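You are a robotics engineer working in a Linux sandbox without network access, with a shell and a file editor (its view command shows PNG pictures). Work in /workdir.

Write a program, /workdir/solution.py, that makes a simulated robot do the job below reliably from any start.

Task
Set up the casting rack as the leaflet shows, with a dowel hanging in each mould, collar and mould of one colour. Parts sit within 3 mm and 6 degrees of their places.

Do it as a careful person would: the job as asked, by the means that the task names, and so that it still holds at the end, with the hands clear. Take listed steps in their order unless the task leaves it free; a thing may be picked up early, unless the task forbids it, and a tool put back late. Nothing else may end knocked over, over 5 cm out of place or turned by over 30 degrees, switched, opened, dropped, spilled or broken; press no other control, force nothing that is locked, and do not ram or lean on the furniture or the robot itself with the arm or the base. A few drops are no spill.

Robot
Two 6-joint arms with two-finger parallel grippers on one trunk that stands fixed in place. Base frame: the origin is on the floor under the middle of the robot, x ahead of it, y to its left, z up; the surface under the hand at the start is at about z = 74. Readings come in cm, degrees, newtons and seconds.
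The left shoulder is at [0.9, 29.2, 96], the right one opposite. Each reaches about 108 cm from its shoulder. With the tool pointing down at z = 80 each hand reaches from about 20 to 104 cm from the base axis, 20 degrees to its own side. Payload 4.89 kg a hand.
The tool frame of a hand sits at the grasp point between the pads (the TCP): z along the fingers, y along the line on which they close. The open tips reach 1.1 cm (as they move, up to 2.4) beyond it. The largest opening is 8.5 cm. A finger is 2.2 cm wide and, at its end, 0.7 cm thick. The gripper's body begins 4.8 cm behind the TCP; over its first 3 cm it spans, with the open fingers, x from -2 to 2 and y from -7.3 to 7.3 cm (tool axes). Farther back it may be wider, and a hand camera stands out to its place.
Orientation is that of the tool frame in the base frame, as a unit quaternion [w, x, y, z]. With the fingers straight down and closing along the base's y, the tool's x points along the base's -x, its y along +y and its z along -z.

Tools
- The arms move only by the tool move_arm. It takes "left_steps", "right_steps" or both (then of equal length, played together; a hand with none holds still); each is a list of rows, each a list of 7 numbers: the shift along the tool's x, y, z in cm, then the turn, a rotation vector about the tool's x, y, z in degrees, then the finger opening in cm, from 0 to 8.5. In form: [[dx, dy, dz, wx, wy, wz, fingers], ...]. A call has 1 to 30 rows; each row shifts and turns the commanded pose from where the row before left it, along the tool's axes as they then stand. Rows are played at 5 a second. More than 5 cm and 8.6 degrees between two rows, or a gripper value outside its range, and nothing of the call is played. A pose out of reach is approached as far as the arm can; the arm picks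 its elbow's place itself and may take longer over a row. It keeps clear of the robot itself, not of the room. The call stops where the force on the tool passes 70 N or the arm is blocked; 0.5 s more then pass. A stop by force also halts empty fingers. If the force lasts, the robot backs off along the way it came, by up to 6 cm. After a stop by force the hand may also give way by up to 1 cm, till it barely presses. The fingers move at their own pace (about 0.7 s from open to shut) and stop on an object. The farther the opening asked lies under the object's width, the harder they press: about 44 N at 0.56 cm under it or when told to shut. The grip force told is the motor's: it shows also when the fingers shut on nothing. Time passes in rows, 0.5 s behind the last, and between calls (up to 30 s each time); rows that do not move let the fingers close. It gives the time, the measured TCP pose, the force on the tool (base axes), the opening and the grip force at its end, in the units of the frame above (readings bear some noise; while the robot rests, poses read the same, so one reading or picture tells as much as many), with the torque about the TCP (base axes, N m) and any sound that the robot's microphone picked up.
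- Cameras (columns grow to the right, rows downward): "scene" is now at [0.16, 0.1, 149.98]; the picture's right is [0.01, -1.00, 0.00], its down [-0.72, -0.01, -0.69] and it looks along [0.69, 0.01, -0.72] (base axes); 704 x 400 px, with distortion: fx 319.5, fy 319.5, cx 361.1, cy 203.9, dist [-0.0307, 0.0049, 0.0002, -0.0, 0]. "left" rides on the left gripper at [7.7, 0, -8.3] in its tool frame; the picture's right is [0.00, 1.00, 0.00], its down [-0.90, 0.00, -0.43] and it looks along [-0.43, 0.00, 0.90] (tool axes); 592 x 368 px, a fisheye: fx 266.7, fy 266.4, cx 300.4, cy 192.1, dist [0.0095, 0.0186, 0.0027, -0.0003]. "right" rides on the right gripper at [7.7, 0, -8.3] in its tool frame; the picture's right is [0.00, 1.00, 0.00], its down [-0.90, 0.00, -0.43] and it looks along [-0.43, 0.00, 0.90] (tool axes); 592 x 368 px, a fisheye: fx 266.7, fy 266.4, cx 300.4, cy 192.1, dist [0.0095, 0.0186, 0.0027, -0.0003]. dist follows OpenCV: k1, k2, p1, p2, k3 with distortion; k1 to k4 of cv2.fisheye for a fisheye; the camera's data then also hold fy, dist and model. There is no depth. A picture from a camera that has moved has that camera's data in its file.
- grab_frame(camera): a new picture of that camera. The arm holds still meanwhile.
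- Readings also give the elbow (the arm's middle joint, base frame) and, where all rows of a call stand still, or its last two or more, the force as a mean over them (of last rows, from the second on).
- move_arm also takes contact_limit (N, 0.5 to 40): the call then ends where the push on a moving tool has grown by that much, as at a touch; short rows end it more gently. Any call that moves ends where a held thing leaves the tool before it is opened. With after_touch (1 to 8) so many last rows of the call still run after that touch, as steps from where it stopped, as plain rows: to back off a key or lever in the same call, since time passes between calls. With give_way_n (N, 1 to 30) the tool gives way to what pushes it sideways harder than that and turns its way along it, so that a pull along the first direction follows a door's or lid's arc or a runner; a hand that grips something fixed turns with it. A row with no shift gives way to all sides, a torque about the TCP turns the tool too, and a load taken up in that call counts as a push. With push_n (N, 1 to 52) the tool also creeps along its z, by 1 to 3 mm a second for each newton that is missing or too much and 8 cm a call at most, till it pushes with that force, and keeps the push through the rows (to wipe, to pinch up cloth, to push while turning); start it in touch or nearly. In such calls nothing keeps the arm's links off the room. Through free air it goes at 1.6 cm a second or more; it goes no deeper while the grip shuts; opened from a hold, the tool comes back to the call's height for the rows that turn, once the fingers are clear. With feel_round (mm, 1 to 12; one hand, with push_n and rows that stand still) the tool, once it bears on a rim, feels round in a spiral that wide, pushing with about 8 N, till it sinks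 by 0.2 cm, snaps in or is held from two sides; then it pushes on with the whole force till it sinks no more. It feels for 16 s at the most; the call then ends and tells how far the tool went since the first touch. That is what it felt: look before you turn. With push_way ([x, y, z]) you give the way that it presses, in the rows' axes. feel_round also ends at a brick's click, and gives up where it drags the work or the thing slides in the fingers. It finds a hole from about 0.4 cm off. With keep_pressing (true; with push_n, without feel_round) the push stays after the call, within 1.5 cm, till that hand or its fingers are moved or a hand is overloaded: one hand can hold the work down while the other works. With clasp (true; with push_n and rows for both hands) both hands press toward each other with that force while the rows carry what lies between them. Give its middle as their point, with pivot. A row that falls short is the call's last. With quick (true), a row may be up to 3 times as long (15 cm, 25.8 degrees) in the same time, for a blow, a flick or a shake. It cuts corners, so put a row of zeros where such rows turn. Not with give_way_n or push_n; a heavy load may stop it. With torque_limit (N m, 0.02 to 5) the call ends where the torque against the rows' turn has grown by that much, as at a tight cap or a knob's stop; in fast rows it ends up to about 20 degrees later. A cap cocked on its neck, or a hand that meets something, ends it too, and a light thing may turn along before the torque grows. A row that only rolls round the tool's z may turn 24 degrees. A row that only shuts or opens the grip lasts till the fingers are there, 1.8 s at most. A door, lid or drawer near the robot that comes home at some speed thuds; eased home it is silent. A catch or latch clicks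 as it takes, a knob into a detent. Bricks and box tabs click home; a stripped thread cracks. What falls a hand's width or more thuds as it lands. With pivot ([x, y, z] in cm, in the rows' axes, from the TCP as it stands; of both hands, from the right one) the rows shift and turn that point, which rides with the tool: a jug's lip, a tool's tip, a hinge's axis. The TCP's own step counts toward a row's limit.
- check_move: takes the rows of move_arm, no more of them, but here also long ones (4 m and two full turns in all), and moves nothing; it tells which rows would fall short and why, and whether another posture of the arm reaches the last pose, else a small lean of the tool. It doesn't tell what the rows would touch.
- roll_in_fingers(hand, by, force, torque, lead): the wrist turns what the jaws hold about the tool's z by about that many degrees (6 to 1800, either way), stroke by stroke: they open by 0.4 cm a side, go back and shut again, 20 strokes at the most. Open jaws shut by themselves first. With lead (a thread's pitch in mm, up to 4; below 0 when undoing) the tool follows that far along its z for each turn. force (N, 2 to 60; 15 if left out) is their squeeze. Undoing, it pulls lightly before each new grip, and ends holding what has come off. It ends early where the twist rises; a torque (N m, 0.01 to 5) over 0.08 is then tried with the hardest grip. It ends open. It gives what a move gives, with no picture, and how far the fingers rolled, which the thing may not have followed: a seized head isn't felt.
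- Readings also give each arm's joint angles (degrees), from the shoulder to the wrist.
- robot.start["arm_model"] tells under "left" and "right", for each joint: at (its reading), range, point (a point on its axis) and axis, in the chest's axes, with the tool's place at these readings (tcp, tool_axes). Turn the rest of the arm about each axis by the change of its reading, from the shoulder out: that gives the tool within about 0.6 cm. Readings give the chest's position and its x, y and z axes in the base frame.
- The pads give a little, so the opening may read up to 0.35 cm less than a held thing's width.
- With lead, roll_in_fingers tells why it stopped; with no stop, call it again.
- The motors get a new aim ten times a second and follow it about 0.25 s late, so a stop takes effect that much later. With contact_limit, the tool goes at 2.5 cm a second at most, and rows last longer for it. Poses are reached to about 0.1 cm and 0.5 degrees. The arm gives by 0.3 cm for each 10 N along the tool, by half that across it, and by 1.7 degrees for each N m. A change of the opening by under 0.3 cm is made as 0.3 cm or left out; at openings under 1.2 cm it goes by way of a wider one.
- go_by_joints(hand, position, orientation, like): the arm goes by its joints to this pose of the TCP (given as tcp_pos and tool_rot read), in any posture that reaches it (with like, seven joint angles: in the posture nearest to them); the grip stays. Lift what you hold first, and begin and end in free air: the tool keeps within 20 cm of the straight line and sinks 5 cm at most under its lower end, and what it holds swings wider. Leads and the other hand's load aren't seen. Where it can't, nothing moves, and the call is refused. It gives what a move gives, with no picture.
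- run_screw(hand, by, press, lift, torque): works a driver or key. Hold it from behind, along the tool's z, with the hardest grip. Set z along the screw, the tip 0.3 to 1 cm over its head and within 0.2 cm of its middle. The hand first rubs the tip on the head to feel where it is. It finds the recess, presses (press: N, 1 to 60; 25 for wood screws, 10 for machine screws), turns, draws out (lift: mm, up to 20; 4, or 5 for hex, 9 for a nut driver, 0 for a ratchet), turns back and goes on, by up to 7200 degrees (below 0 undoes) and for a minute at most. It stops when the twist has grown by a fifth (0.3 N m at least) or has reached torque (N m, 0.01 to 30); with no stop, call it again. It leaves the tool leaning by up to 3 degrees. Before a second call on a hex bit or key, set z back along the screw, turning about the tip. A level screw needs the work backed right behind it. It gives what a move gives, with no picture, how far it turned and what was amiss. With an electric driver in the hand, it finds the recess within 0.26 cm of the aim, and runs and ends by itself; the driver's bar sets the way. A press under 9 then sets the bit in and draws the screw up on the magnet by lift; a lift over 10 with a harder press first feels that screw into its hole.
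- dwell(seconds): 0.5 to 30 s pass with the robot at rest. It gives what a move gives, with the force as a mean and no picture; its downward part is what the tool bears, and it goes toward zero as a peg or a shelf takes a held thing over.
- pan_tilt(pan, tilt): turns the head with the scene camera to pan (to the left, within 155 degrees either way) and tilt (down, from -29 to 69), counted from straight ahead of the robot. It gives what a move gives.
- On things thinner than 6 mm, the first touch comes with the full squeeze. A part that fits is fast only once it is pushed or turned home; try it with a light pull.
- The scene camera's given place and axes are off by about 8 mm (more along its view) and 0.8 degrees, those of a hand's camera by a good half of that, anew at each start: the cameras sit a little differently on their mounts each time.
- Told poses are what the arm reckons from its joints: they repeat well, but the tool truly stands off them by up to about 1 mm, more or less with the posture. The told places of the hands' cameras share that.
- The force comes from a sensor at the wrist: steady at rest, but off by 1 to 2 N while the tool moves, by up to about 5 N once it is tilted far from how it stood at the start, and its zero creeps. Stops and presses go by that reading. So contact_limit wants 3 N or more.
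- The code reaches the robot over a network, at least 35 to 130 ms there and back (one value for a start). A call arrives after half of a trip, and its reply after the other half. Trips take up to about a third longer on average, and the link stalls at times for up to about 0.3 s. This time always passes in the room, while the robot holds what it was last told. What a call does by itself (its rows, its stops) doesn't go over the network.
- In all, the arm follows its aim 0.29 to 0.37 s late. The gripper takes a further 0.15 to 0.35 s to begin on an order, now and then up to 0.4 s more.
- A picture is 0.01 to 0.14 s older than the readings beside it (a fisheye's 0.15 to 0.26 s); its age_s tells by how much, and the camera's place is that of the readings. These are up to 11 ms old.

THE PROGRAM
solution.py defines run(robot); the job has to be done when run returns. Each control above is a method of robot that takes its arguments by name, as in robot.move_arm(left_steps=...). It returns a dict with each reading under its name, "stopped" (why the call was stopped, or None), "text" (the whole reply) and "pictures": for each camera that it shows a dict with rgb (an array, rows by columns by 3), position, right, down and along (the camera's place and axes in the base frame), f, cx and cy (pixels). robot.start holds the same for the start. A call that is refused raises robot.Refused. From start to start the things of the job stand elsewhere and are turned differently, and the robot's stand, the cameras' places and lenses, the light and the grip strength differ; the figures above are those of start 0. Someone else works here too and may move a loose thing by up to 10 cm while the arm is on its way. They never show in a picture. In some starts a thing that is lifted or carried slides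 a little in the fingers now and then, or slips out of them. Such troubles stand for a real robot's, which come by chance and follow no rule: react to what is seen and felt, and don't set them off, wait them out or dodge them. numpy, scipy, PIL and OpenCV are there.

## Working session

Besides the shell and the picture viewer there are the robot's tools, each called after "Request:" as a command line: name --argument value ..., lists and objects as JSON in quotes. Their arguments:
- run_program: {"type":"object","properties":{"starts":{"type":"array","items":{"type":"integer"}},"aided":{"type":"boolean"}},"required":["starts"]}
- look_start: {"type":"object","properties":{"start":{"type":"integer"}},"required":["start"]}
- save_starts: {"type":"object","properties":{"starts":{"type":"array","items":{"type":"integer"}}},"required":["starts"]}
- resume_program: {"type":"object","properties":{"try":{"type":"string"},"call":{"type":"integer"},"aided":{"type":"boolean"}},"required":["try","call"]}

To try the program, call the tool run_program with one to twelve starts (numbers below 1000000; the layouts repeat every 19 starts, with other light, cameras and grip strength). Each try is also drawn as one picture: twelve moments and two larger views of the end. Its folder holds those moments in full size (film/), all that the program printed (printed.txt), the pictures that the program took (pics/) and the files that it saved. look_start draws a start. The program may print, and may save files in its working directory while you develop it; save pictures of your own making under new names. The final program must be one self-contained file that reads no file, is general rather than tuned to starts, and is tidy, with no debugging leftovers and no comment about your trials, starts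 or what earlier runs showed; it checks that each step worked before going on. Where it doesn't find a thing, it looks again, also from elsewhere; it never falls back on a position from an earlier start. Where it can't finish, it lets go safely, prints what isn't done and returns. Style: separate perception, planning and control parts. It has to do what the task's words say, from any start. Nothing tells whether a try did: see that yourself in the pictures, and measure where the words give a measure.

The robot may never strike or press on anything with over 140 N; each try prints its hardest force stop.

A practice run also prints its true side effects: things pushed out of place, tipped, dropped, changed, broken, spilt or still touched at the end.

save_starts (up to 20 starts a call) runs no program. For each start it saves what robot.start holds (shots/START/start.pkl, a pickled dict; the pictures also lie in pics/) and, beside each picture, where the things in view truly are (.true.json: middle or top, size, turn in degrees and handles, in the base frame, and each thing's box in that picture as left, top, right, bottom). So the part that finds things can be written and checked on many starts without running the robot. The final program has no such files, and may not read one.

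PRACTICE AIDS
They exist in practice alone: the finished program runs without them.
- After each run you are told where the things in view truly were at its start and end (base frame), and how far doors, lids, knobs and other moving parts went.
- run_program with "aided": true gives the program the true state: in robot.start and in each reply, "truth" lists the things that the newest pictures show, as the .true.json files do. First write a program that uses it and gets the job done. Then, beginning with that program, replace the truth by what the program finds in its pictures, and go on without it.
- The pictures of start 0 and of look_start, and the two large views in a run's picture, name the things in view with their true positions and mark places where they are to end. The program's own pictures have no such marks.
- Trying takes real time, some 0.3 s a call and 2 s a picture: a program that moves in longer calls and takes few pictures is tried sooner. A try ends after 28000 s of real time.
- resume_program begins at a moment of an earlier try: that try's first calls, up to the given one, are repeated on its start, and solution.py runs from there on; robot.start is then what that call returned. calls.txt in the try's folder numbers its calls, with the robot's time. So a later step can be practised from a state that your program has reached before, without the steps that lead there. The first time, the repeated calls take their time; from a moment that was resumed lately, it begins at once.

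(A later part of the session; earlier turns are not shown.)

View /workdir/runs/025_start32/film.png

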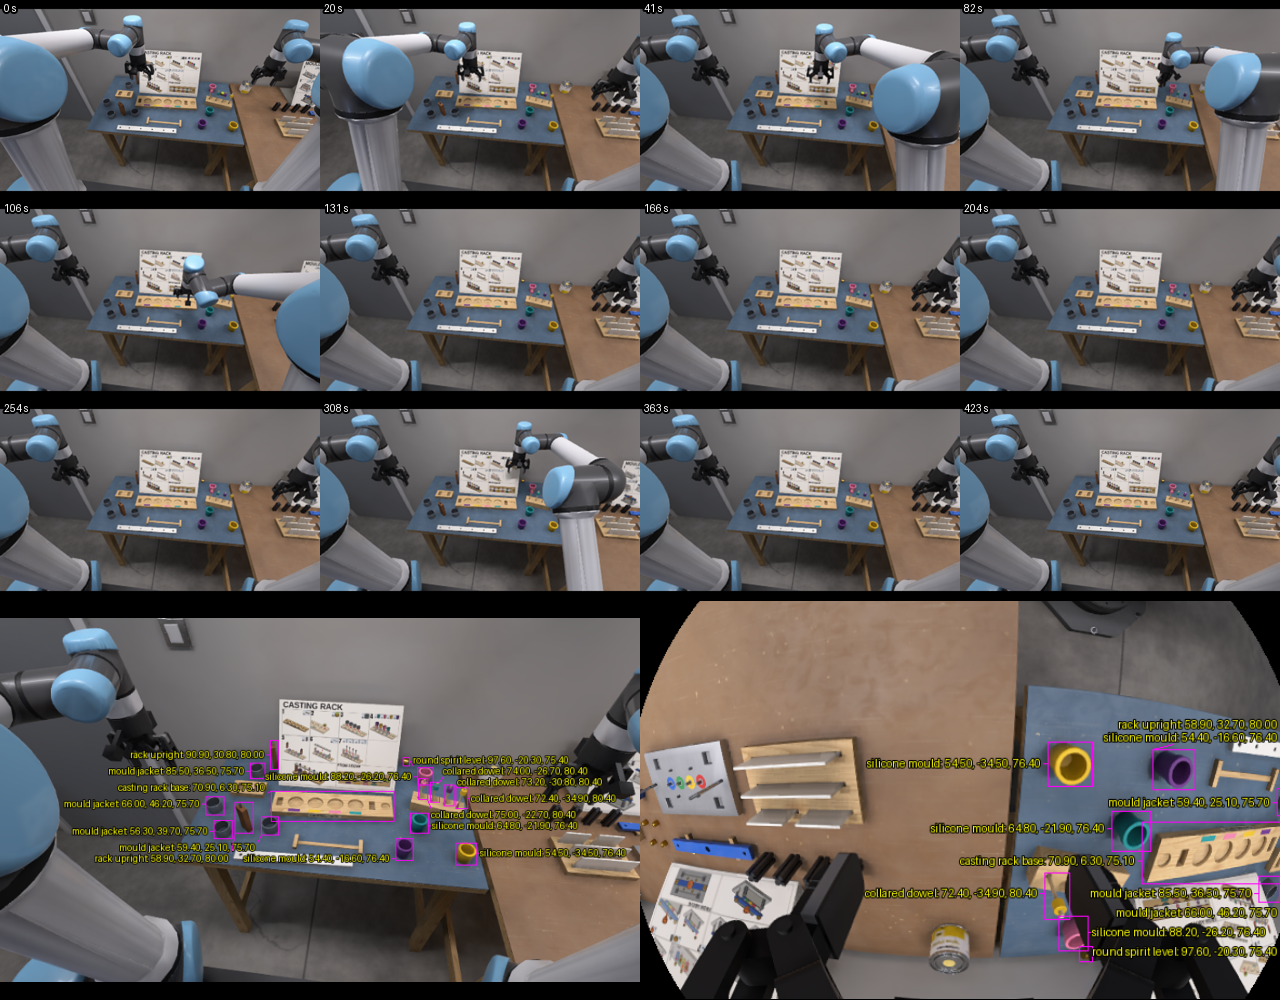

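```bash
cd /workdir; ls; wc -l src/*.py; cat src/00_head.py src/10_geometry.py src/20_parts.py
```

```text
build.py
dev
mont.py
pics
runs
shots
solution.py
src
st
start0
up.py
v
    14 src/00_head.py
   163 src/10_geometry.py
   242 src/20_parts.py
   510 src/30_perception.py
   276 src/35_scene.py
   478 src/40_planning.py
    91 src/50_control.py
   350 src/60_job.py
  2124 total
"""Sets up the casting rack as its leaflet shows.

The order is the leaflet's: spirit level, four jackets, four moulds, two uprights, the bar, four dowels.
Lengths are in cm, angles in degrees, forces in N, and places in the robot's base frame unless told otherwise.
"""

import itertools
import time
from collections import namedtuple

import cv2
import numpy as np
from scipy import ndimage
from scipy.spatial.transform import Rotation
# ---------------------------------------------------------------------------
# Geometry
# ---------------------------------------------------------------------------

EX, EY, EZ = np.eye(3)


def turn(vector):
    """Rotation matrix of a rotation vector in radians."""
    return cv2.Rodrigues(np.asarray(vector, float))[0]


def turn_vector(matrix):
    return Rotation.from_matrix(matrix).as_rotvec()


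def about(axis, degrees):
    return turn(axis * np.radians(degrees))


def angle_between(a, b):
    return float(np.degrees(np.arctan2(np.linalg.norm(np.cross(a, b)), np.dot(a, b))))


def wrap(degrees, period=360.0):
    return (degrees + period / 2) % period - period / 2


def unit(vectors):
    return vectors / (np.linalg.norm(vectors, axis=-1, keepdims=True) + 1e-12)


class Pose:
    """A rigid placement: position p (cm) and rotation matrix R, which products keep orthonormal."""

    def __init__(self, p=(0.0, 0.0, 0.0), R=np.eye(3)):
        self.p = np.array(p, float)
        self.R = R

    @staticmethod
    def flat(x, y, z, yaw=0.0):
        return Pose((x, y, z), about(EZ, yaw))

    def __mul__(self, other):
        R = self.R @ other.R
        return Pose(self.R @ other.p + self.p, 1.5 * R - 0.5 * R @ R.T @ R)

    def inverse(self):
        return Pose(-self.R.T @ self.p, self.R.T)

    def to_world(self, points):
        return np.asarray(points, float) @ self.R.T + self.p

    def to_local(self, points):
        return (np.asarray(points, float) - self.p) @ self.R

    def shifted(self, shift):
        return Pose(self.p + shift, self.R)

    def nudged(self, step):
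        """Shifted by step[:3] (cm) and turned by step[3:] (degrees) in its own axes."""
        return self * Pose(step[:3], turn(np.radians(step[3:])))

    def step_to(self, other):
        """The step for which self.nudged(step) equals other."""
        return np.r_[self.to_local(other.p), np.degrees(turn_vector(self.R.T @ other.R))]

    def toward(self, other, share):
        return self.nudged(self.step_to(other) * share)

    @property
    def yaw(self):
        return float(np.degrees(np.arctan2(self.R[1, 0], self.R[0, 0])))

    @property
    def tilt(self):
        return angle_between(self.R[:, 2], EZ)


def slab_span(origin, direction, low, high):
    """Where rays enter and leave the space between two parallel planes."""
    direction = np.where(np.abs(direction) < 1e-9, 1e-9, direction)
    a, b = (low - origin) / direction, (high - origin) / direction
    return np.minimum(a, b), np.maximum(a, b)


class Box:
    """A solid block between two corners."""

    def __init__(self, low, high):
        self.low, self.high = np.minimum(low, high).astype(float), np.maximum(low, high).astype(float)

    def distance(self, points):
        excess = np.maximum(self.low - points, points - self.high)
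        return np.linalg.norm(np.maximum(excess, 0), axis=-1) + np.minimum(excess.max(-1), 0)

    def hides(self, points, eye, margin):
        enter, leave = slab_span(points, eye - points, self.low - margin, self.high + margin)
        return np.maximum(enter.max(-1), 0) < np.minimum(leave.min(-1), 1)

    def surface(self, spacing):
        axes = [np.linspace(a, b, int(np.ceil((b - a) / spacing)) + 1) for a, b in zip(self.low, self.high)]
        grid = np.stack(np.meshgrid(*axes), -1).reshape(-1, 3)
        return grid[self.distance(grid) > -1e-6]


class Rod:
    """A solid cylinder along z."""

    def __init__(self, radius, bottom, top):
        self.radius, self.bottom, self.top = radius, bottom, top

    def distance(self, points):
        side = np.hypot(points[..., 0], points[..., 1]) - self.radius
        end = np.maximum(self.bottom - points[..., 2], points[..., 2] - self.top)
        return np.hypot(np.maximum(side, 0), np.maximum(end, 0)) + np.minimum(np.maximum(side, end), 0)

    def hides(self, points, eye, margin):
        ray = eye - points
        a = (ray[:, :2] ** 2).sum(1) + 1e-12
        middle = -(ray[:, :2] * points[:, :2]).sum(1) / a
        square = middle ** 2 - ((points[:, :2] ** 2).sum(1) - (self.radius + margin) ** 2) / a
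        half = np.sqrt(np.maximum(square, 0))
        enter, leave = slab_span(points[:, 2], ray[:, 2], self.bottom - margin, self.top + margin)
        return np.maximum(np.maximum(enter, middle - half), 0) < np.minimum(np.minimum(leave, middle + half), 1)

    def surface(self, spacing):
        count = max(6, int(np.ceil(2 * np.pi * self.radius / spacing)))
        angles = np.arange(count) * 2 * np.pi / count
        heights = np.linspace(self.bottom, self.top, int(np.ceil((self.top - self.bottom) / spacing)) + 1)
        return np.array([(self.radius * np.cos(a), self.radius * np.sin(a), z) for z in heights for a in angles])


def line(a, b, count):
    """Samples of a straight edge, as rows of point and tangent."""
    a, b = np.array(a, float), np.array(b, float)
    share = np.linspace(0.5, count - 0.5, count)[:, None] / count
    return np.hstack([a + share * (b - a), np.tile(unit(b - a), (count, 1))])


def ring(x, z, radius, count):
    angles = (np.arange(count) + 0.5) * 2 * np.pi / count
    c, s, zero = np.cos(angles), np.sin(angles), np.zeros(count)
    return np.stack([x + radius * c, radius * s, zero + z, -s, c, zero], 1)


def oblong(x, y, z, length, width, along, across):
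    a, b, c, d = [(x + i * length / 2, y + j * width / 2, z) for i, j in ((-1, -1), (1, -1), (1, 1), (-1, 1))]
    return np.vstack([line(a, b, along), line(b, c, across), line(c, d, along), line(d, a, across)])


def block_edges(length, width, height, along, across, up):
    posts = [line((i * length / 2, j * width / 2, 0), (i * length / 2, j * width / 2, height), up)
             for i in (-1, 1) for j in (-1, 1)]
    return np.vstack([oblong(0, 0, z, length, width, along, across) for z in (0, height)] + posts)


def flanks(eye, radius, bottom, top, count):
    """The two outlines of a cylinder along z, as seen from the eye."""
    spread = np.arccos(min(1.0, radius / max(np.hypot(eye[0], eye[1]), 1e-9)))
    angles = np.arctan2(eye[1], eye[0]) + np.array([-spread, spread])
    return np.vstack([line((x, y, bottom), (x, y, top), count)
                      for x, y in zip(radius * np.cos(angles), radius * np.sin(angles))])
# ---------------------------------------------------------------------------
# The kit and the hand
# ---------------------------------------------------------------------------

TABLE_Z = 74.0
HANDS = ("left", "right")
COLOURS = ("purple", "yellow", "pink", "teal")

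RACK_MIDDLE = -2.3
STATIONS = 6.8 * np.array([-1.5, -0.5, 0.5, 1.5])
POSTS = np.array([-15.7, 15.7])
LEVEL_X = 18.0
LABEL_Y = -3.8
BASE_TOP = 2.2
LEVEL_FLOOR, RECESS_FLOOR, SLOT_FLOOR = 1.6, 1.3, 0.7
JACKET_TOP = 3.5
UPRIGHT_TOP = 10.0
PIN_TOP = 12.0
BAR_TOP = 1.4
COLLAR_FOOT, COLLAR_MIDDLE, BAND_TOP = 9.0, 10.0, 3.0
DOWEL_STAND_FLOOR, STAND_TOP, BAR_REST_TOP = 0.5, 3.5, 1.2
PLACE_TOLERANCE, TURN_TOLERANCE, SIGHT_ERROR = 0.3, 6.0, 0.15

STANDING = np.eye(3)
ON_SIDE = about(EY, 90)
ON_EDGE = about(EX, 90)
ON_HEAD = about(EX, 180)


class Shape:
    """What a kind of part looks like, in its own frame: z up, the origin under its middle.

    solids: its volume.  creases: its fixed edges.  barrels: the cylinders whose outlines show.
    painted: points that show its colour from any side.  period: the turn that maps it onto itself, 0 if round.
    """

    def __init__(self, name, solids, creases, painted, barrels=(), period=0, spacing=0.9):
        self.name, self.solids, self.barrels, self.period = name, solids, barrels, period
        self.creases = np.vstack(creases)
        self.painted = np.vstack(painted)[:, :3]
        self.skin = np.vstack([solid.surface(spacing) for solid in solids])
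        self.middle = (self.skin.min(0) + self.skin.max(0)) / 2
        self.radius = np.linalg.norm(self.skin - self.middle, axis=1).max()

    def edges(self, eye):
        return np.vstack([self.creases] + [flanks(eye, *barrel) for barrel in self.barrels])

    def distance(self, points):
        return np.min([solid.distance(points) for solid in self.solids], axis=0)


def plain(name, *solids):
    """A shape that is only kept clear of."""
    return Shape(name, list(solids), [np.zeros((0, 6))], [np.zeros((0, 3))], period=360, spacing=10)


BASE = Shape(
    "base", [Box((-20.3, -4.8, 0), (20.3, 4.8, BASE_TOP))],
    [oblong(0, 0, BASE_TOP, 40.6, 9.6, 60, 16), ring(LEVEL_X, BASE_TOP, 1.55, 12)]
    + [oblong(RACK_MIDDLE + x, LABEL_Y, BASE_TOP, 4.0, 1.2, 6, 3) for x in STATIONS]
    + [ring(RACK_MIDDLE + x, BASE_TOP, 2.65, 16) for x in STATIONS]
    + [oblong(RACK_MIDDLE + x, 0, BASE_TOP, 2.0, 3.82, 3, 5) for x in POSTS],
    [line((-19, y, BASE_TOP), (19, y, BASE_TOP), 20) for y in (-2.8, 3.2, 4.0)], period=360)
LEVEL = Shape(
    "spirit level", [Rod(1.38, 0, 1.8)],
    [ring(0, 1.82, 1.18, 20), ring(0, 1.63, 1.35, 12), ring(0, 1.83, 0.29, 16), ring(0, 0, 1.37, 32)],
    [ring(0, 1.8, 0.8, 12)], barrels=[(1.37, 0, 1.6, 4)])
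JACKET = Shape(
    "jacket", [Rod(2.46, 0, 3.5)],
    [ring(0, 3.48, 2.47, 36), ring(0, 3.48, 2.22, 36), ring(0, 0, 2.46, 36)],
    [ring(0, z, 2.15, 10) for z in (1.0, 1.75, 2.5)], barrels=[(2.46, 0, 3.5, 7)])
MOULD = Shape(
    "mould", [Rod(2.4, 3.6, 4.8), Rod(2.08, 0, 3.6)],
    [ring(0, 4.8, 2.4, 36), ring(0, 4.82, 1.82, 36), ring(0, 3.6, 2.4, 24), ring(0, 0, 2.08, 32)],
    [ring(0, 4.7, 2.1, 12), ring(0, 4.0, 1.5, 8), ring(0, 2.0, 1.4, 8)],
    barrels=[(2.4, 3.6, 4.8, 3), (2.08, 0, 3.6, 6)])
UPRIGHT = Shape(
    "upright", [Box((-0.9, -1.8, 0), (0.9, 1.8, UPRIGHT_TOP)), Rod(0.4, UPRIGHT_TOP, PIN_TOP)],
    [block_edges(1.8, 3.6, UPRIGHT_TOP - 0.1, 8, 12, 14)],
    [line((0, y, 0.5), (0, y, 9.0), 8) for y in (-1.1, 0, 1.1)],
    barrels=[(0.4, UPRIGHT_TOP, 11.6, 4)], period=180)
BAR = Shape(
    "bar", [Box((-17.5, -1.5, 0), (17.5, 1.5, BAR_TOP))],
    [block_edges(35.0, 3.0, BAR_TOP, 50, 8, 2)]
    + [ring(x, BAR_TOP - 0.1, 0.36, 12) for x in STATIONS] + [ring(x, BAR_TOP - 0.1, 0.44, 12) for x in POSTS],
    [line((-17, y, BAR_TOP), (17, y, BAR_TOP), 20) for y in (-0.95, 0.95)], period=180)
DOWEL = Shape(
    "dowel", [Rod(0.89, 9.2, 10.8), Rod(0.3, 0, 11.8)],
    [ring(0, 11.85, 0.3, 10), ring(0, 10.8, 0.89, 24), ring(0, 9.2, 0.89, 24), ring(0, 0, 0.3, 16)],
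    [ring(0, 9.6, 0.55, 8), ring(0, 10.1, 0.6, 8)],
    barrels=[(0.89, 9.2, 10.8, 4), (0.3, 0, COLLAR_FOOT, 14), (0.3, 10.8, 11.8, 2)])

LEAFLET_FOOT = Shape("leaflet foot", [Box((-21, 0, 0), (21, 3, 0.2))], [np.zeros((0, 6))],
                     [line((-20, 1, 0.1), (20, 1, 0.1), 10)], period=360)
LEAFLET = Shape("leaflet", [Box((-21, 0, 0), (21, 15, 32))],
                [line((-20.7, 0, 0.1), (20.7, 0, 0.1), 40)] + [line((x, 0, 0), (x, 0, 24), 24) for x in (-20.7, 20.7)],
                [np.zeros((0, 3))], period=360, spacing=10)
LEAFLET_LEAN = 26.0

KIT = ([(UPRIGHT, "walnut", 2)] + [(shape, colour, 1) for shape in (MOULD, DOWEL) for colour in COLOURS]
       + [(JACKET, "grey", 4), (LEVEL, "lime", 1), (BAR, "white", 1)])


class Body:
    """A thing on the table. seat is the place in the rack that it has been given, if any."""

    def __init__(self, shape, pose, colour=None):
        self.shape, self.pose, self.colour = shape, pose, colour
        self.seat = None

    def __str__(self):
        return f"{self.colour} {self.shape.name}" if self.shape in (MOULD, DOWEL) else self.shape.name

    @property
    def middle(self):
        return self.pose.to_world(self.shape.middle)

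    def distance(self, points):
        return self.shape.distance(self.pose.to_local(points))

    def hides(self, points, eye, margin):
        points, eye = self.pose.to_local(points), self.pose.to_local(eye)
        return np.any([solid.hides(points, eye, margin) for solid in self.shape.solids], axis=0)

    @property
    def skin(self):
        return self.pose.to_world(self.shape.skin)

    @property
    def materials(self):
        """What tells a tall part's outline from the edges of the hole under it."""
        return {UPRIGHT: ("walnut",), DOWEL: ("pine", "board", "pink", self.colour)}.get(self.shape, ())

    @property
    def hidden_below(self):
        """How far up a dowel that stands as in its stand can't be seen."""
        in_stand = self.shape is DOWEL and self.standing and self.pose.p[2] < TABLE_Z + DOWEL_STAND_FLOOR + 0.3
        return STAND_TOP - DOWEL_STAND_FLOOR + 0.5 if in_stand else -np.inf

    @property
    def standing(self):
        return self.pose.tilt < 8

    def at(self, pose):
        return Body(self.shape, pose, self.colour)


class Seat:
    """A part's place in the rack: its x along the base, the height of its foot, and that at which it first engages.

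    A part that bears less than slack above its place is taken to be home.
    """

    def __init__(self, shape, colour, x, height, mouth, supports=()):
        self.shape, self.colour, self.supports = shape, colour, supports
        self.place = Pose((x, 0, height))
        self.depth = mouth - height
        self.slack = np.clip(0.4 * self.depth, 0.3, 0.6)
        self.part = None

    def __str__(self):
        return str(Body(self.shape, self.place, self.colour))

    def holds(self, body, base):
        """Whether a body sits in this seat."""
        if (body.shape, body.colour) != (self.shape, self.colour):
            return False
        nominal = base.pose * self.place
        step = nominal.step_to(aligned(self.shape, body.pose, nominal))
        off = np.linalg.norm(body.middle - nominal.to_world(self.shape.middle))
        return off < PLACE_TOLERANCE + SIGHT_ERROR and np.linalg.norm(step[3:]) < TURN_TOLERANCE

    def target(self, base):
        """Where the part has to go, given where the parts that carry it really are."""
        nominal = base.pose * self.place
        if not self.supports:
            return nominal
        if self.shape is BAR:
            a, b = [seat.part.pose.to_world(PIN_TOP * EZ) for seat in self.supports]
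            return Pose.flat(*(a + b)[:2] / 2, nominal.p[2], np.degrees(np.arctan2(*(b - a)[1::-1])))
        support = self.supports[0]
        designed = base.pose * support.place
        return aligned(support.shape, support.part.pose, designed) * designed.inverse() * nominal


class Spot:
    """A place on the table where a part is set down for a while."""

    supports, slack = (), 1.2

    def __init__(self, pose, depth=0.5):
        self.pose, self.depth = pose, depth

    def target(self, base):
        return self.pose


def aligned(shape, pose, other):
    """Of the poses in which a shape looks just as in this one, the nearest to the other."""
    between = pose.R.T @ other.R
    angle = np.degrees(np.arctan2(between[1, 0] - between[0, 1], between[0, 0] + between[1, 1]))
    return pose * Pose.flat(0, 0, 0, angle - wrap(angle, shape.period) if shape.period else angle)


def rack_seats(labels):
    """The seats in the leaflet's order, as one list for each of its steps."""
    jackets = [Seat(JACKET, "grey", RACK_MIDDLE + x, RECESS_FLOOR, BASE_TOP) for x in STATIONS]
    moulds = [Seat(MOULD, colour, RACK_MIDDLE + x, RECESS_FLOOR, RECESS_FLOOR + JACKET_TOP, [jacket])
              for x, colour, jacket in zip(STATIONS, labels, jackets)]
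    uprights = [Seat(UPRIGHT, "walnut", RACK_MIDDLE + x, SLOT_FLOOR, BASE_TOP) for x in POSTS]
    bar = Seat(BAR, "white", RACK_MIDDLE, SLOT_FLOOR + UPRIGHT_TOP, SLOT_FLOOR + PIN_TOP, uprights)
    top = SLOT_FLOOR + UPRIGHT_TOP + BAR_TOP
    dowels = [Seat(DOWEL, colour, RACK_MIDDLE + x, top - COLLAR_FOOT, top, [bar]) for x, colour in zip(STATIONS, labels)]
    return [[Seat(LEVEL, "lime", LEVEL_X, LEVEL_FLOOR, BASE_TOP)], jackets, moulds, uprights, [bar], dowels]


WIDEST = 8.5
PAD_WIDTH, PAD_DEPTH = 2.2, 0.8
CAMERA_MOUNT = Pose((7.69, 0, -8.355), about(EY, -25.48) @ about(EZ, 90))


def fingertip(opening):
    """How far the tips reach beyond the TCP; they swing forward on their links as they close."""
    swing = np.sqrt(5.715 ** 2 - (3.76 - (WIDEST - opening) / 2) ** 2) - 4.3
    return min(2.4, 1.1 + swing)


def link_outline(opening):
    """The corners of a finger's linkage as y and z in the tool frame, from the palm round to the knuckle and back."""
    tip, inner, swing = fingertip(opening), opening / 2, np.radians(39 - 45.8 * opening / WIDEST)
    knuckle = np.array([3.7, -8.1]) + 3.17 * np.array([np.cos(swing), np.sin(swing)])
    return np.array([(0, -4.8), (inner, tip - 3.8), (inner + 3.15, tip - 4.2), knuckle, (knuckle[0], -9.5)])


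def finger_solids(opening):
    """Blocks round the fingers and their links, in the tool frame."""
    tip, inner = fingertip(opening), opening / 2
    return [box for side in (-1, 1) for box in (
        Box((-1.1, side * inner, tip), (1.1, side * (inner + 0.8), tip - 1.2)),
        Box((-1.1, side * inner, tip - 0.9), (1.1, side * (inner + 1.45), tip - 3.8)),
        Box((-1.9, side * inner, tip - 3.7), (1.9, side * (inner + 3.05), tip - 6.0)),
        Box((-1.9, side * min(inner, 1.5), tip - 5.8), (1.9, side * max(inner + 3.05, 6.6), -9.5)))]
```

```bash
cd /workdir; cat src/40_planning.py
```

```text
# ---------------------------------------------------------------------------
# Planning: the arm and the room it needs
# ---------------------------------------------------------------------------

SIDES = {"left": 1, "right": -1}
SHOULDER = np.array([6.0, 42.0, 96.0])
ARM_SPAN, ARM_OFFSET, KNUCKLE, WRIST_TO_TCP = 81.7, 13.4, 10.0, 24.2
JOINT_RADIUS, FOREARM_RADIUS, FLANGE_RADIUS = 6.3, 4.8, 4.2
ROLL_LIMIT, LEAN_LIMIT, TILT_LIMIT = 165.0, 55.0, 56.0
POINTING_DOWN = np.diag([-1.0, 1.0, -1.0])
ROW_SHIFT, ROW_TURN = 3.0, 7.0
GENTLE_ROW, GUARDED_ROW = 0.12, 0.5
TRAVEL_HEIGHT, SEARCH_HEIGHT, PARTING = 13.5, 19.0, 2.0
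FRONT_LANE = 9.5
MOST_OUTLOOKS = 18
LEAST_ROOM, AMPLE_ROOM = 0.5, 1.2
EASY_REACH = np.array([62.0, 20.0, TABLE_Z])

PALM_POINTS = np.vstack([solid.surface(1.6) for solid in (
    Box((6.3, -1.8, -12.0), (9.8, 1.8, -8.3)), Box((-5.7, -1.6, -12.0), (-3.2, 1.6, -8.5)),
    Box((-1.9, -1.5, -4.9), (1.9, 1.5, -4.8)), Rod(3.7, -12.0, -9.5))])


def tool_attitude(yaw=0.0, pitch=0.0, roll=0.0):
    """The tool's axes: at zero it points down with the camera toward the robot; pitch swings the fingers ahead."""
    return about(EZ, yaw) @ about(EY, -pitch) @ about(EX, roll) @ POINTING_DOWN


def tool_pose(x, y, height, yaw=0.0, pitch=0.0):
    return Pose((x, y, TABLE_Z + height), tool_attitude(yaw, pitch))


def hand_points(opening):
    """Points on the fingers, and points on the rest of the hand, in the tool frame."""
    solids, corners = finger_solids(opening), link_outline(opening)
    fingers = np.vstack([solid.surface(0.8) for solid in solids[0::4] + solids[1::4]])
    links = [(x, side * y, z) for a, b in zip(corners, corners[1:]) for y, z in np.linspace(a, b, 5)[1:]
             for side in (-1, 1) for x in (-1.8, 0, 1.8)]
    return fingers, np.vstack([links, PALM_POINTS])


def carried(points, tools):
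    """Points of the tool frame for each of several tool poses."""
    return np.array([tool.to_world(points) for tool in tools])


class Postures:
    """How an arm stands for each of several tool poses."""

    def __init__(self, hand, tools):
        side, axes = SIDES[hand], np.array([tool.R for tool in tools])
        x, y, z = axes.transpose(2, 0, 1)
        wrist = np.array([tool.p for tool in tools]) - WRIST_TO_TCP * z
        shoulder = SHOULDER * (1, side, 1)
        flat = (wrist - shoulder)[:, :2]
        heading = np.arctan2(flat[:, 1], flat[:, 0]) + side * np.arcsin(ARM_OFFSET / np.hypot(*flat.T).clip(20))
        across = np.stack([-np.sin(heading), np.cos(heading), 0 * heading], 1)
        link = unit(np.cross(z, across))
        knuckle = wrist - KNUCKLE * link
        forearm_end = knuckle + side * ARM_OFFSET * across
        span = np.linalg.norm(forearm_end - shoulder, axis=1)
        elbow = (forearm_end + shoulder) / 2 + np.sqrt((ARM_SPAN ** 2 - span ** 2).clip(0))[:, None] / 2 * EZ
        self.slack = ARM_SPAN - span
        self.roll = np.degrees(np.arctan2((link * y).sum(1), -(link * x).sum(1)))
        self.unwound_yaw = np.degrees(heading) - self.roll
        lean = np.degrees(np.arcsin((across * z).sum(1)))
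        self.possible = ((self.slack > 0.8) & (span > 25) & (np.abs(self.roll) < ROLL_LIMIT)
                         & (np.abs(lean) < LEAN_LIMIT) & (-z[:, 2] > np.cos(np.radians(TILT_LIMIT + 8))))
        forearm = unit(elbow - forearm_end)
        self.balls = np.stack([wrist, knuckle, (knuckle + forearm_end) / 2, forearm_end, forearm_end + 8 * forearm,
                               forearm_end + 16 * forearm, wrist + 6 * z, wrist + 10 * z], 1)
        self.radii = np.repeat([JOINT_RADIUS, FOREARM_RADIUS, FLANGE_RADIUS], [4, 2, 2])


def gaps(points, bodies, reach=3.0):
    """Each point's distance from the nearest of the bodies, as far as reach."""
    flat = points.reshape(-1, 3)
    nearest = np.full(len(flat), reach)
    low, high = flat.min(0), flat.max(0)
    for body in bodies:
        skin = body.skin
        near_low, near_high = skin.min(0) - reach - 0.2, skin.max(0) + reach + 0.2
        if (near_low < high).all() and (near_high > low).all():
            near = ((flat > near_low) & (flat < near_high)).all(1)
            nearest[near] = np.minimum(nearest[near], body.distance(flat[near]))
    return nearest.reshape(points.shape[:-1])


def arm_room(postures, bodies):
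    """For each posture the least distance of the wrist and forearm from the table and the bodies."""
    nearest = np.minimum(gaps(postures.balls, bodies, 12.0), postures.balls[..., 2] - TABLE_Z)
    return (nearest - postures.radii).min(1)


def crowding(room, needed, ample):
    """A cost that is nil with ample room, grows as it dwindles, and is infinite below what is needed."""
    return np.where(room < needed, np.inf, (1 - (room - needed) / (ample - needed)).clip(0) ** 2)


def upward(tool):
    """The way in which the pads slide off a part as steeply as they can."""
    return unit(EZ - tool.R[2, 1] * tool.R[:, 1])


def risen(tool, height):
    """The pose of a hand that has left a part by this much: first off it, then straight up."""
    return tool.shifted(min(height, PARTING) * upward(tool) + max(height - PARTING, 0) * EZ)


# ---------------------------------------------------------------------------
# Planning: grips
# ---------------------------------------------------------------------------

# The ways to hold each part: the jaws' turn about its axis, its width there, how low on it the pads may reach from
# its top, the height at which they take it from the side (either is None if they can't), and what speaks against it.
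Hold = namedtuple("Hold", "turn width floor waist handicap", defaults=[0.0])
HOLDS = {
    LEVEL: [Hold(0, 2.8, 0.8, 0.9)],
    JACKET: [Hold(0, 4.95, 1.4, 1.75)],
    MOULD: [Hold(0, 4.8, 3.7, 4.0)],
    UPRIGHT: [Hold(0, 3.6, 7.0, 6.0), Hold(90, 1.8, 7.0, 6.0)]
    + [Hold(angle, 0.8, UPRIGHT_TOP + 0.25, None, 4.0) for angle in range(0, 180, 15)],
    BAR: [Hold(0, 3.0, 0.2, 0.7)],
    DOWEL: [Hold(0, 1.78, 9.45, 10.0), Hold(0, 0.6, None, 6.5, 1.0), Hold(0, 0.6, None, 2.5, 1.0)],
}
APPROACH_MARGINS = 2.0, 1.1, 0.6
RELEASE_MARGIN = 0.9
PAD_OVER_TABLE, LEAST_BITE = 0.15, 0.2

# grip is the tool's pose in the part's frame; the part is set down turned by twist about its own axis, and is
# let go shortfall above its place where the pads reach too low on it to go all the way.
Transfer = namedtuple("Transfer", "cost hand part width opening grip twist shortfall")


def pad_corners(width):
    tip = fingertip(width)
    return np.array([(i * PAD_WIDTH / 2, j * (width / 2 + 0.8), tip) for i in (-1, 1) for j in (-1, 1)])


def basic_grip(hold, pitch, offset):
    """The tool's pose in a part's frame with the pads on its axis, as low as the hold allows."""
    c, s = np.cos(np.radians(pitch)), abs(np.sin(np.radians(pitch)))
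    height = hold.floor + PAD_DEPTH * c + PAD_WIDTH / 2 * s if abs(pitch) <= TILT_LIMIT else hold.waist
    pads = Pose((offset, 0, height), tool_attitude(hold.turn, pitch))
    return pads * Pose((0, 0, PAD_DEPTH - fingertip(hold.width)))


def closed_grip(transfer, tool):
    """The grip that results at this tool pose: the jaws centre and square the part, and leave the rest as it was."""
    pads = Pose((0, 0, fingertip(transfer.width) - PAD_DEPTH))
    planned = transfer.grip * pads
    step = planned.step_to(transfer.part.pose.inverse() * tool * pads)
    return planned.nudged(step * (1, 0, 1, 0, 1, 0)) * pads.inverse()


def twists(shape, pose):
    """The turns about its own axis that leave a part looking the same; for a lying one, nearly level jaws."""
    if shape.period:
        return np.arange(0, 360, shape.period)
    level = np.degrees(np.arctan2(pose.R[2, 1], pose.R[2, 0]))
    if abs(pose.R[2, 2]) > 0.98:
        return np.arange(0, 360, 15) - pose.yaw
    return level + np.add.outer((0, 180), (0, -6, 6, -12, 12)).ravel()


def grips_from_above(shape, pose, grip):
    """Each twist that brings a grip to a part from above with fairly level jaws, and the grip so twisted."""
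    options = [(twist, Pose.flat(0, 0, 0, twist) * grip) for twist in twists(shape, pose)]
    return [(twist, twisted) for twist, twisted in options
            if angle_between(pose.R @ twisted.R[:, 2], -EZ) <= TILT_LIMIT and abs(pose.R[2] @ twisted.R[:, 1]) < 0.6]


def bite(grip, width):
    """How far the pads reach past the axis of a part that they take from the side."""
    return (grip.to_world(pad_corners(width))[:, :2] @ unit(grip.R[:2, 2])).max()


def off_the_table(pose, grip, width, opening):
    """The grip, drawn back as far as is needed to keep the fingertips over the table."""
    tool = pose * grip
    lack = TABLE_Z + PAD_OVER_TABLE - tool.to_world(np.vstack([pad_corners(width), pad_corners(opening)]))[:, 2].min()
    if lack <= 0:
        return grip
    sideways = np.hypot(*pose.R[:2, 2]) * (pose.R[:, 2] @ tool.R[:, 2] < -0.5)
    return pose.inverse() * tool.shifted(lack * (upward(tool) / upward(tool)[2] - 0.6 * sideways * pose.R[:, 2]))


class Planner:
    """Chooses hands, grips and paths for a scene. tried holds the stances that have led to nothing of late."""

    def __init__(self, scene):
        self.scene = scene
        self.tried = []

    def hand_costs(self, body, tools, opening, others, supports):
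        """How tight it is for the hand at each of these poses round a body, and on the way up from there.

        The fingers may skim the body's supports.
        """
        fingers, rest = hand_points(opening)
        costs = np.zeros(len(tools))
        for heights, every in (([0.0], 1), (np.arange(PARTING, TRAVEL_HEIGHT, PARTING), 2)):
            open_yet = np.flatnonzero(np.isfinite(costs))
            if not len(open_yet):
                break
            poses = [risen(tools[k], height) for k in open_yet for height in heights]
            tips, palm = [carried(points, poses).reshape(len(open_yet), -1, 3) for points in (fingers[::every ** 2], rest[::every])]
            palm_room = np.minimum(gaps(palm, others + supports), palm[..., 2] - TABLE_Z).min(1)
            clutter_room = self.scene.clutter.distance(np.hstack([tips, palm])).min(1)
            costs[open_yet] = np.maximum(costs[open_yet], (
                3 * crowding(gaps(tips, others).min(1), 0.2, 1.2) + 3 * crowding(palm_room, 0.6, 2.5)
                + crowding(gaps(palm, [body]).min(1), 0.3, 1.0) + 4 * (1 - clutter_room).clip(0, 2) ** 2
                + np.where(gaps(tips, supports).min(1) < 0.0, np.inf, 0)))
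        return costs

    def attempts(self, hand, tool):
        """How often a stance like this one has been tried."""
        steps = [tool.step_to(other) for other_hand, other in self.tried if other_hand == hand]
        return sum(np.linalg.norm(step[:3]) < 2.5 and np.linalg.norm(step[3:]) < 25 for step in steps)

    def arm_costs(self, hand, tools, rise):
        """How hard it is for an arm to be at each of these poses and to rise from there, and its wrist's roll."""
        postures = Postures(hand, tools)
        raised = Postures(hand, [tool.shifted(rise * EZ) for tool in tools])
        room = arm_room(postures, self.scene.bodies())
        costs = (3 * crowding(np.minimum(postures.slack, raised.slack), 0.8, 5.0) + 3 * crowding(room, 1.0, 4.0)
                 + (postures.roll / 180) ** 2 + [self.attempts(hand, tool) for tool in tools])
        return np.where(postures.possible & raised.possible, costs, np.inf), postures.roll

    def stances(self, body, grip, width, opening, others, supports):
        """The ways to stand round a body with a grip: twist, the grip so twisted, and cost and roll for each hand."""
        options = [(twist, off_the_table(body.pose, twisted, width, opening))
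                   for twist, twisted in grips_from_above(body.shape, body.pose, grip)]
        if not body.shape.period and abs(body.pose.R[2, 2]) < 0.5:
            options = [option for option in options if bite(option[1], width) > LEAST_BITE]
        if not options:
            return [], {}
        tools = [body.pose * grip for _, grip in options]
        rise = TRAVEL_HEIGHT + (0 if body.standing else body.shape.skin[:, 2].max())
        arms = {hand: self.arm_costs(hand, tools, rise) for hand in HANDS}
        costs = np.array([(angle_between(tool.R[:, 2], -EZ) / 30) ** 2 + 10 * abs(tool.R[2, 1]) * (not body.standing)
                          for tool in tools])
        useful = np.flatnonzero(np.isfinite(np.minimum(*[cost for cost, _ in arms.values()])))
        if len(useful):
            costs[useful] += self.hand_costs(body, [tools[k] for k in useful], opening, others, supports)
        return options, {hand: (cost + costs, roll) for hand, (cost, roll) in arms.items()}

    def transfer(self, part, start, target, supports=()):
        """The best way to bring a part from a start pose to a target pose with one grip, or None."""
        scene, shape, lying, placed = self.scene, part.shape, part.at(start), part.at(target)
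        supports = [scene.base] + list(supports)
        others = scene.bodies(part, *supports)
        if gaps(placed.skin, [body for body in others if not body.seat]).min() < 0.2:
            return None
        under = [body for body in supports + others if body.distance(lying.skin).min() < 0.3]
        around = scene.bodies(part, *under)
        pitches = sorted(np.arange(-140, 141, 10.0) if shape is not BAR else (-20, -10, 0, 10, 20), key=abs)
        offsets = (0, -1.7, 1.7, -3.4, 3.4) if shape is BAR else (0,)
        best = None
        for pitch, hold, offset in itertools.product(pitches, HOLDS[shape], offsets):
            if (hold.floor if abs(pitch) <= TILT_LIMIT else hold.waist) is None:
                continue
            handicap = 0.3 * abs(offset) + 0.5 * (pitch < 0) + hold.handicap
            grip = basic_grip(hold, pitch, offset)
            if (best and best.cost < handicap + 2 * (pitch / 30) ** 2 * (lying.standing and placed.standing)
                    or not grips_from_above(shape, target, grip)):
                continue
            for extra, margin in enumerate(APPROACH_MARGINS):
                takes, take_costs = self.stances(lying, grip, hold.width, hold.width + margin, around, under)
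                if takes and any(np.isfinite(take_costs[hand][0]).any() for hand in HANDS):
                    break
            else:
                continue
            lowest = min((taken.to_world(pad_corners(hold.width))[:, 2]).min() for _, taken in takes)
            shortfall = max(0.0, hold.floor - lowest) if placed.standing else 0.0
            raised = placed.at(target.shifted(shortfall * EZ))
            puts, put_costs = self.stances(raised, grip, hold.width, hold.width + RELEASE_MARGIN, others, supports)
            for hand in HANDS if puts else ():
                (take, take_roll), (put, put_roll) = take_costs[hand], put_costs[hand]
                costs = take[:, None] + put + np.abs(take_roll[:, None] - put_roll) / 180 + handicap + 2 * extra
                i, j = np.unravel_index(costs.argmin(), costs.shape)
                if costs[i, j] < (best.cost if best else np.inf):
                    best = Transfer(costs[i, j], hand, part, hold.width, hold.width + margin, takes[i][1],
                                    puts[j][0] - takes[i][0], shortfall)
        return best

    def seating(self, part, start, seat):
        return self.transfer(part, start, seat.target(self.scene.base), [support.part for support in seat.supports])

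    def next_move(self, seats):
        """The place and the transfer to go on with, or None. Nothing is fetched from under the bar or the dowels."""
        scene = self.scene
        if seats[0].shape not in (LEVEL, DOWEL) and any(part.seat for part in scene.parts if part.shape in (BAR, DOWEL)):
            return None
        ready = [seat for seat in seats if all(support.part for support in seat.supports)]
        return next(filter(None, self.moves(ready[::-1] if seats[0].shape in (JACKET, UPRIGHT) else ready)), None)

    def moves(self, seats):
        """The ways to go on with these seats, best first; those that don't work are None.

        Parts go straight to their seats if they can, but a fallen dowel is fetched before the others hang in the way.
        Else what lies in the way is moved aside, or else a part is set down anew for a better grip.
        """
        scene = self.scene
        wanted = {part: seat for seat in seats[::-1] for part in scene.loose(seat.shape, seat.colour)}
        for part, seat in wanted.items():
            if part.shape is DOWEL and not part.standing:
                yield self.direct([part], seat) or self.set_down(part, seat)
        for seat in seats:
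            yield self.direct(scene.loose(seat.shape, seat.colour), seat)
        if wanted:
            places = np.vstack([(scene.base.pose * seat.place).to_world(seat.shape.skin) for seat in seats])
            strays = [part for part in scene.parts if not part.seat and part.distance(places).min() < 3.0]
            for part in dict.fromkeys(strays + list(wanted)):
                yield self.set_down(part, wanted.get(part))

    def direct(self, parts, seat):
        """The seat and the best transfer of one of these parts to it, or None."""
        transfers = list(filter(None, [self.seating(part, part.pose, seat) for part in parts]))
        return (seat, min(transfers, key=lambda transfer: transfer.cost)) if transfers else None

    def set_down(self, part, seat):
        """A spot for a part and the transfer to it, or None. Spots from which it can go on to the seat come first."""
        moves = []
        for spot in self.free_spots(part):
            transfer = self.transfer(part, part.pose, spot.pose)
            if transfer:
                onward = seat and self.seating(part, spot.pose, seat)
                moves.append((transfer.cost + (onward.cost if onward else 100), spot, transfer))
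        return min(moves, key=lambda move: move[0])[1:] if moves else None

    def free_spots(self, part):
        """Places on the table where a part has room, on either side of the robot: standing, then lying."""
        scene, shape = self.scene, part.shape
        cells = shift_grid(EX, EY, 40, 2) + scene.table[0].p
        cells = cells[scene.on_table(cells, 5.0)]
        attitudes = [(STANDING, np.arange(0, 180, 45) if shape.period else [0])] * (shape is not DOWEL)
        attitudes += [(attitude, np.arange(0, 360, 45)) for attitude in lying_attitudes(shape) if shape is not BAR]
        for attitude, yaws in attitudes:
            for yaw, side in itertools.product(yaws, SIDES.values()):
                rest = Pose(R=about(EZ, yaw)) * resting(shape, attitude)
                points = cells[:, None] + rest.to_world(shape.skin[::len(shape.skin) // 24])
                room = np.minimum(gaps(points, scene.bodies(part), 9.0), scene.clutter.distance(points)).min(1)
                worth = room - 0.1 * np.linalg.norm(cells - EASY_REACH * (1, side, 1), axis=1)
                fits = (room > 1.0) & scene.on_table(points, 5.0).all(1) & (side * cells[:, 1] > -5)
                if fits.any():
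                    yield Spot(rest.shifted(cells[np.where(fits, worth, -np.inf).argmax()]))

    def unloading(self, hand, load):
        """A spot for a held part and the twist to set it down with, or None."""
        part = load.part
        for spot in itertools.chain(filter(None, [load.origin]), self.free_spots(part)):
            options, costs = self.stances(part.at(spot.pose), load.grip, load.width, load.width + RELEASE_MARGIN,
                                          self.scene.bodies(part, self.scene.base), [self.scene.base])
            if options and np.isfinite(costs[hand][0]).any():
                return spot, options[costs[hand][0].argmin()][0]
        return None

    # -----------------------------------------------------------------------
    # Paths
    # -----------------------------------------------------------------------

    def roomy(self, hand, tools):
        """Those of these poses that the open hand takes with ease."""
        postures, bodies = Postures(hand, tools), self.scene.bodies()
        points = carried(np.vstack(hand_points(WIDEST))[::3], tools)
        room = np.minimum(gaps(points, bodies).min(1), arm_room(postures, bodies))
        return list(itertools.compress(tools, postures.possible & (postures.slack > 2) & (room > 2)))

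    def viewpoint(self, hand, wish):
        """A pose near the wished one, drawn toward the robot as far as reach and room demand, or None."""
        return next(iter(self.roomy(hand, [wish.shifted(-back * EX) for back in range(0, 30, 2)])), None)

    def outlooks(self, place):
        """Hands and poses from which to search the table, so that each shows what the earlier ones showed least."""
        scene, bodies = self.scene, self.scene.bodies()
        points, spots = [shift_grid(EX, EY, 60, spacing) + scene.table[0].p + EZ for spacing in (2.5, 6)]
        points, spots = points[scene.on_table(points)], spots[scene.on_table(spots, -4.0)]
        points[scene.base.distance(points) < 0] += BASE_TOP * EZ
        points = points[gaps(points, bodies) > 0]
        worth = np.exp(-np.linalg.norm((points - place)[:, :2], axis=1) / 8) + 0.01
        stances = [(hand, tool) for hand, side in SIDES.items() for tool in self.roomy(hand, [
            tool_pose(x, y, SEARCH_HEIGHT, yaw, pitch)
            for x, y, _ in spots if side * y > -6 for yaw in range(-80, 81, 40) for pitch in (0, 20)])]
        clear = np.array([clearness(tool, points, bodies) for _, tool in stances])
        eyes = np.array([(tool * CAMERA_MOUNT).p for _, tool in stances])
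        for _ in range(MOST_OUTLOOKS if stances else 0):
            best = (clear @ worth).argmax()
            yield stances[best]
            worth *= 1 - 0.6 * clear[best]
            clear[np.linalg.norm(eyes - eyes[best], axis=1) < 9] *= 0.3

    def route(self, hand, start, goal, opening, load):
        """Tool poses from start to goal as legs: straight up, across, and straight down; or None.

        An empty hand crosses above all the parts. A loaded one crosses as low as is clear, and stays at that height.
        """
        points = np.vstack([points[::3] for points in hand_points(opening)]
                           + ([load.grip.to_local(load.part.shape.skin)] if load else []))
        bodies = self.scene.bodies(load and load.part)
        ends = [waypoint(hand, pose) for pose in (start, goal)]
        best, least = None, np.inf
        for detour, vias in enumerate(detours(*ends)):
            level = [end * (1, 1, 0, 1, 1, 1) for end in [ends[0]] + vias + [ends[1]]]
            across = sweep(level)
            cloud = carried(points, across)
            lowest = TABLE_Z + (1.5 if load else TRAVEL_HEIGHT) - cloud[..., 2].min()
            usual = max(lowest, start.p[2], goal.p[2])
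            lower = [] if load else np.r_[np.arange(usual - 2, lowest, -2.0), lowest]
            for height in np.r_[usual, lower, usual + 1:TABLE_Z + 42]:
                cost = max(height, usual) + 4 * min(detour, 1) + 0.1 * detour
                if cost >= least:
                    break
                tools = [tool.shifted(height * EZ) for tool in across]
                postures, raised = Postures(hand, tools), cloud + height * EZ
                if postures.possible.all() and arm_room(postures, bodies).min() > 1.0:
                    room = min(gaps(raised, bodies, AMPLE_ROOM).min(), self.scene.clutter.distance(raised).min())
                    cost += 100 * (AMPLE_ROOM - room)
                    if room > LEAST_ROOM and cost < least:
                        best, least = tools, cost
        return best and [straight(start, best[0]), best[1:], [] if load else straight(best[-1], goal)]

    def frontal_route(self, hand, start, goal, opening, load):
        """A route that stays low until it's in front of the goal, so that a part that falls can be got at; or None."""
        forward = self.scene.base.pose.R[:, 1] * np.sign(self.scene.base.pose.R[0, 1])
        first = self.route(hand, start, goal.shifted(-FRONT_LANE * forward - goal.p[2] * EZ), opening, load)
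        second = first and self.route(hand, first[1][-1], goal, opening, load)
        return second and first + second


def clearness(tool, points, bodies):
    """How well a hand's camera would show each point from this pose, beside the fingers and past the bodies."""
    camera = tool * CAMERA_MOUNT
    right, down, along = camera.to_local(points).T
    shown = (np.abs(right) < along) & (down > -0.6 * along) & (down < 0.1 * along)
    for body in bodies:
        shown[shown] = ~body.hides(points[shown], camera.p, 0.5)
    return shown * np.minimum(1, (28 / np.linalg.norm(points - camera.p, axis=1)) ** 2)


def waypoint(hand, pose):
    """A tool pose as place, yaw, pitch and roll, with the yaw wound as the wrist is."""
    yaw, pitch, roll = Rotation.from_matrix(pose.R @ POINTING_DOWN).as_euler("ZYX", degrees=True)
    unwound = Postures(hand, [pose]).unwound_yaw[0]
    return np.r_[pose.p, unwound + wrap(yaw - unwound), -pitch, roll]


def detours(a, b):
    """Lists of waypoints to go by: none, then ever nearer to the robot, where there is room to turn."""
    yield []
    for x in np.r_[min(a[0], b[0]) - np.array([0, 6, 14]), 55]:
        yield [np.r_[x, ((a + b) / 2)[1:]]]
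        yield [np.r_[x, a[1:]], np.r_[x, b[1:]]]


def sweep(waypoints):
    """Tool poses through these waypoints, a row apart."""
    rows = [waypoints[0]]
    for a, b in zip(waypoints, waypoints[1:]):
        count = int(np.ceil(max(np.linalg.norm((b - a)[:3]) / ROW_SHIFT, np.abs(b - a)[3:].sum() / ROW_TURN, 1)))
        rows += list(np.linspace(a, b, count + 1)[1:])
    return [Pose(row[:3], tool_attitude(*row[3:])) for row in rows]


def straight(a, b, shift=ROW_SHIFT):
    """Tool poses from a (left out) to b, no more than this shift apart."""
    step = a.step_to(b)
    count = int(np.ceil(max(np.linalg.norm(step[:3]) / shift, np.linalg.norm(step[3:]) / ROW_TURN) - 1e-6))
    return [a.nudged(step * k / count) for k in range(1, count + 1)]


def descent(top, bottom):
    """Tool poses from just over a rim to just under a floor, slow where either may be met."""
    height = top.p[2] - bottom.p[2]
    if height < 1.7:
        return straight(top, bottom, GENTLE_ROW)
    entered, near = top.shifted(-0.8 * EZ), bottom.shifted(0.8 * EZ)
    return straight(top, entered, GENTLE_ROW) + straight(entered, near, GUARDED_ROW) + straight(near, bottom, GENTLE_ROW)
```

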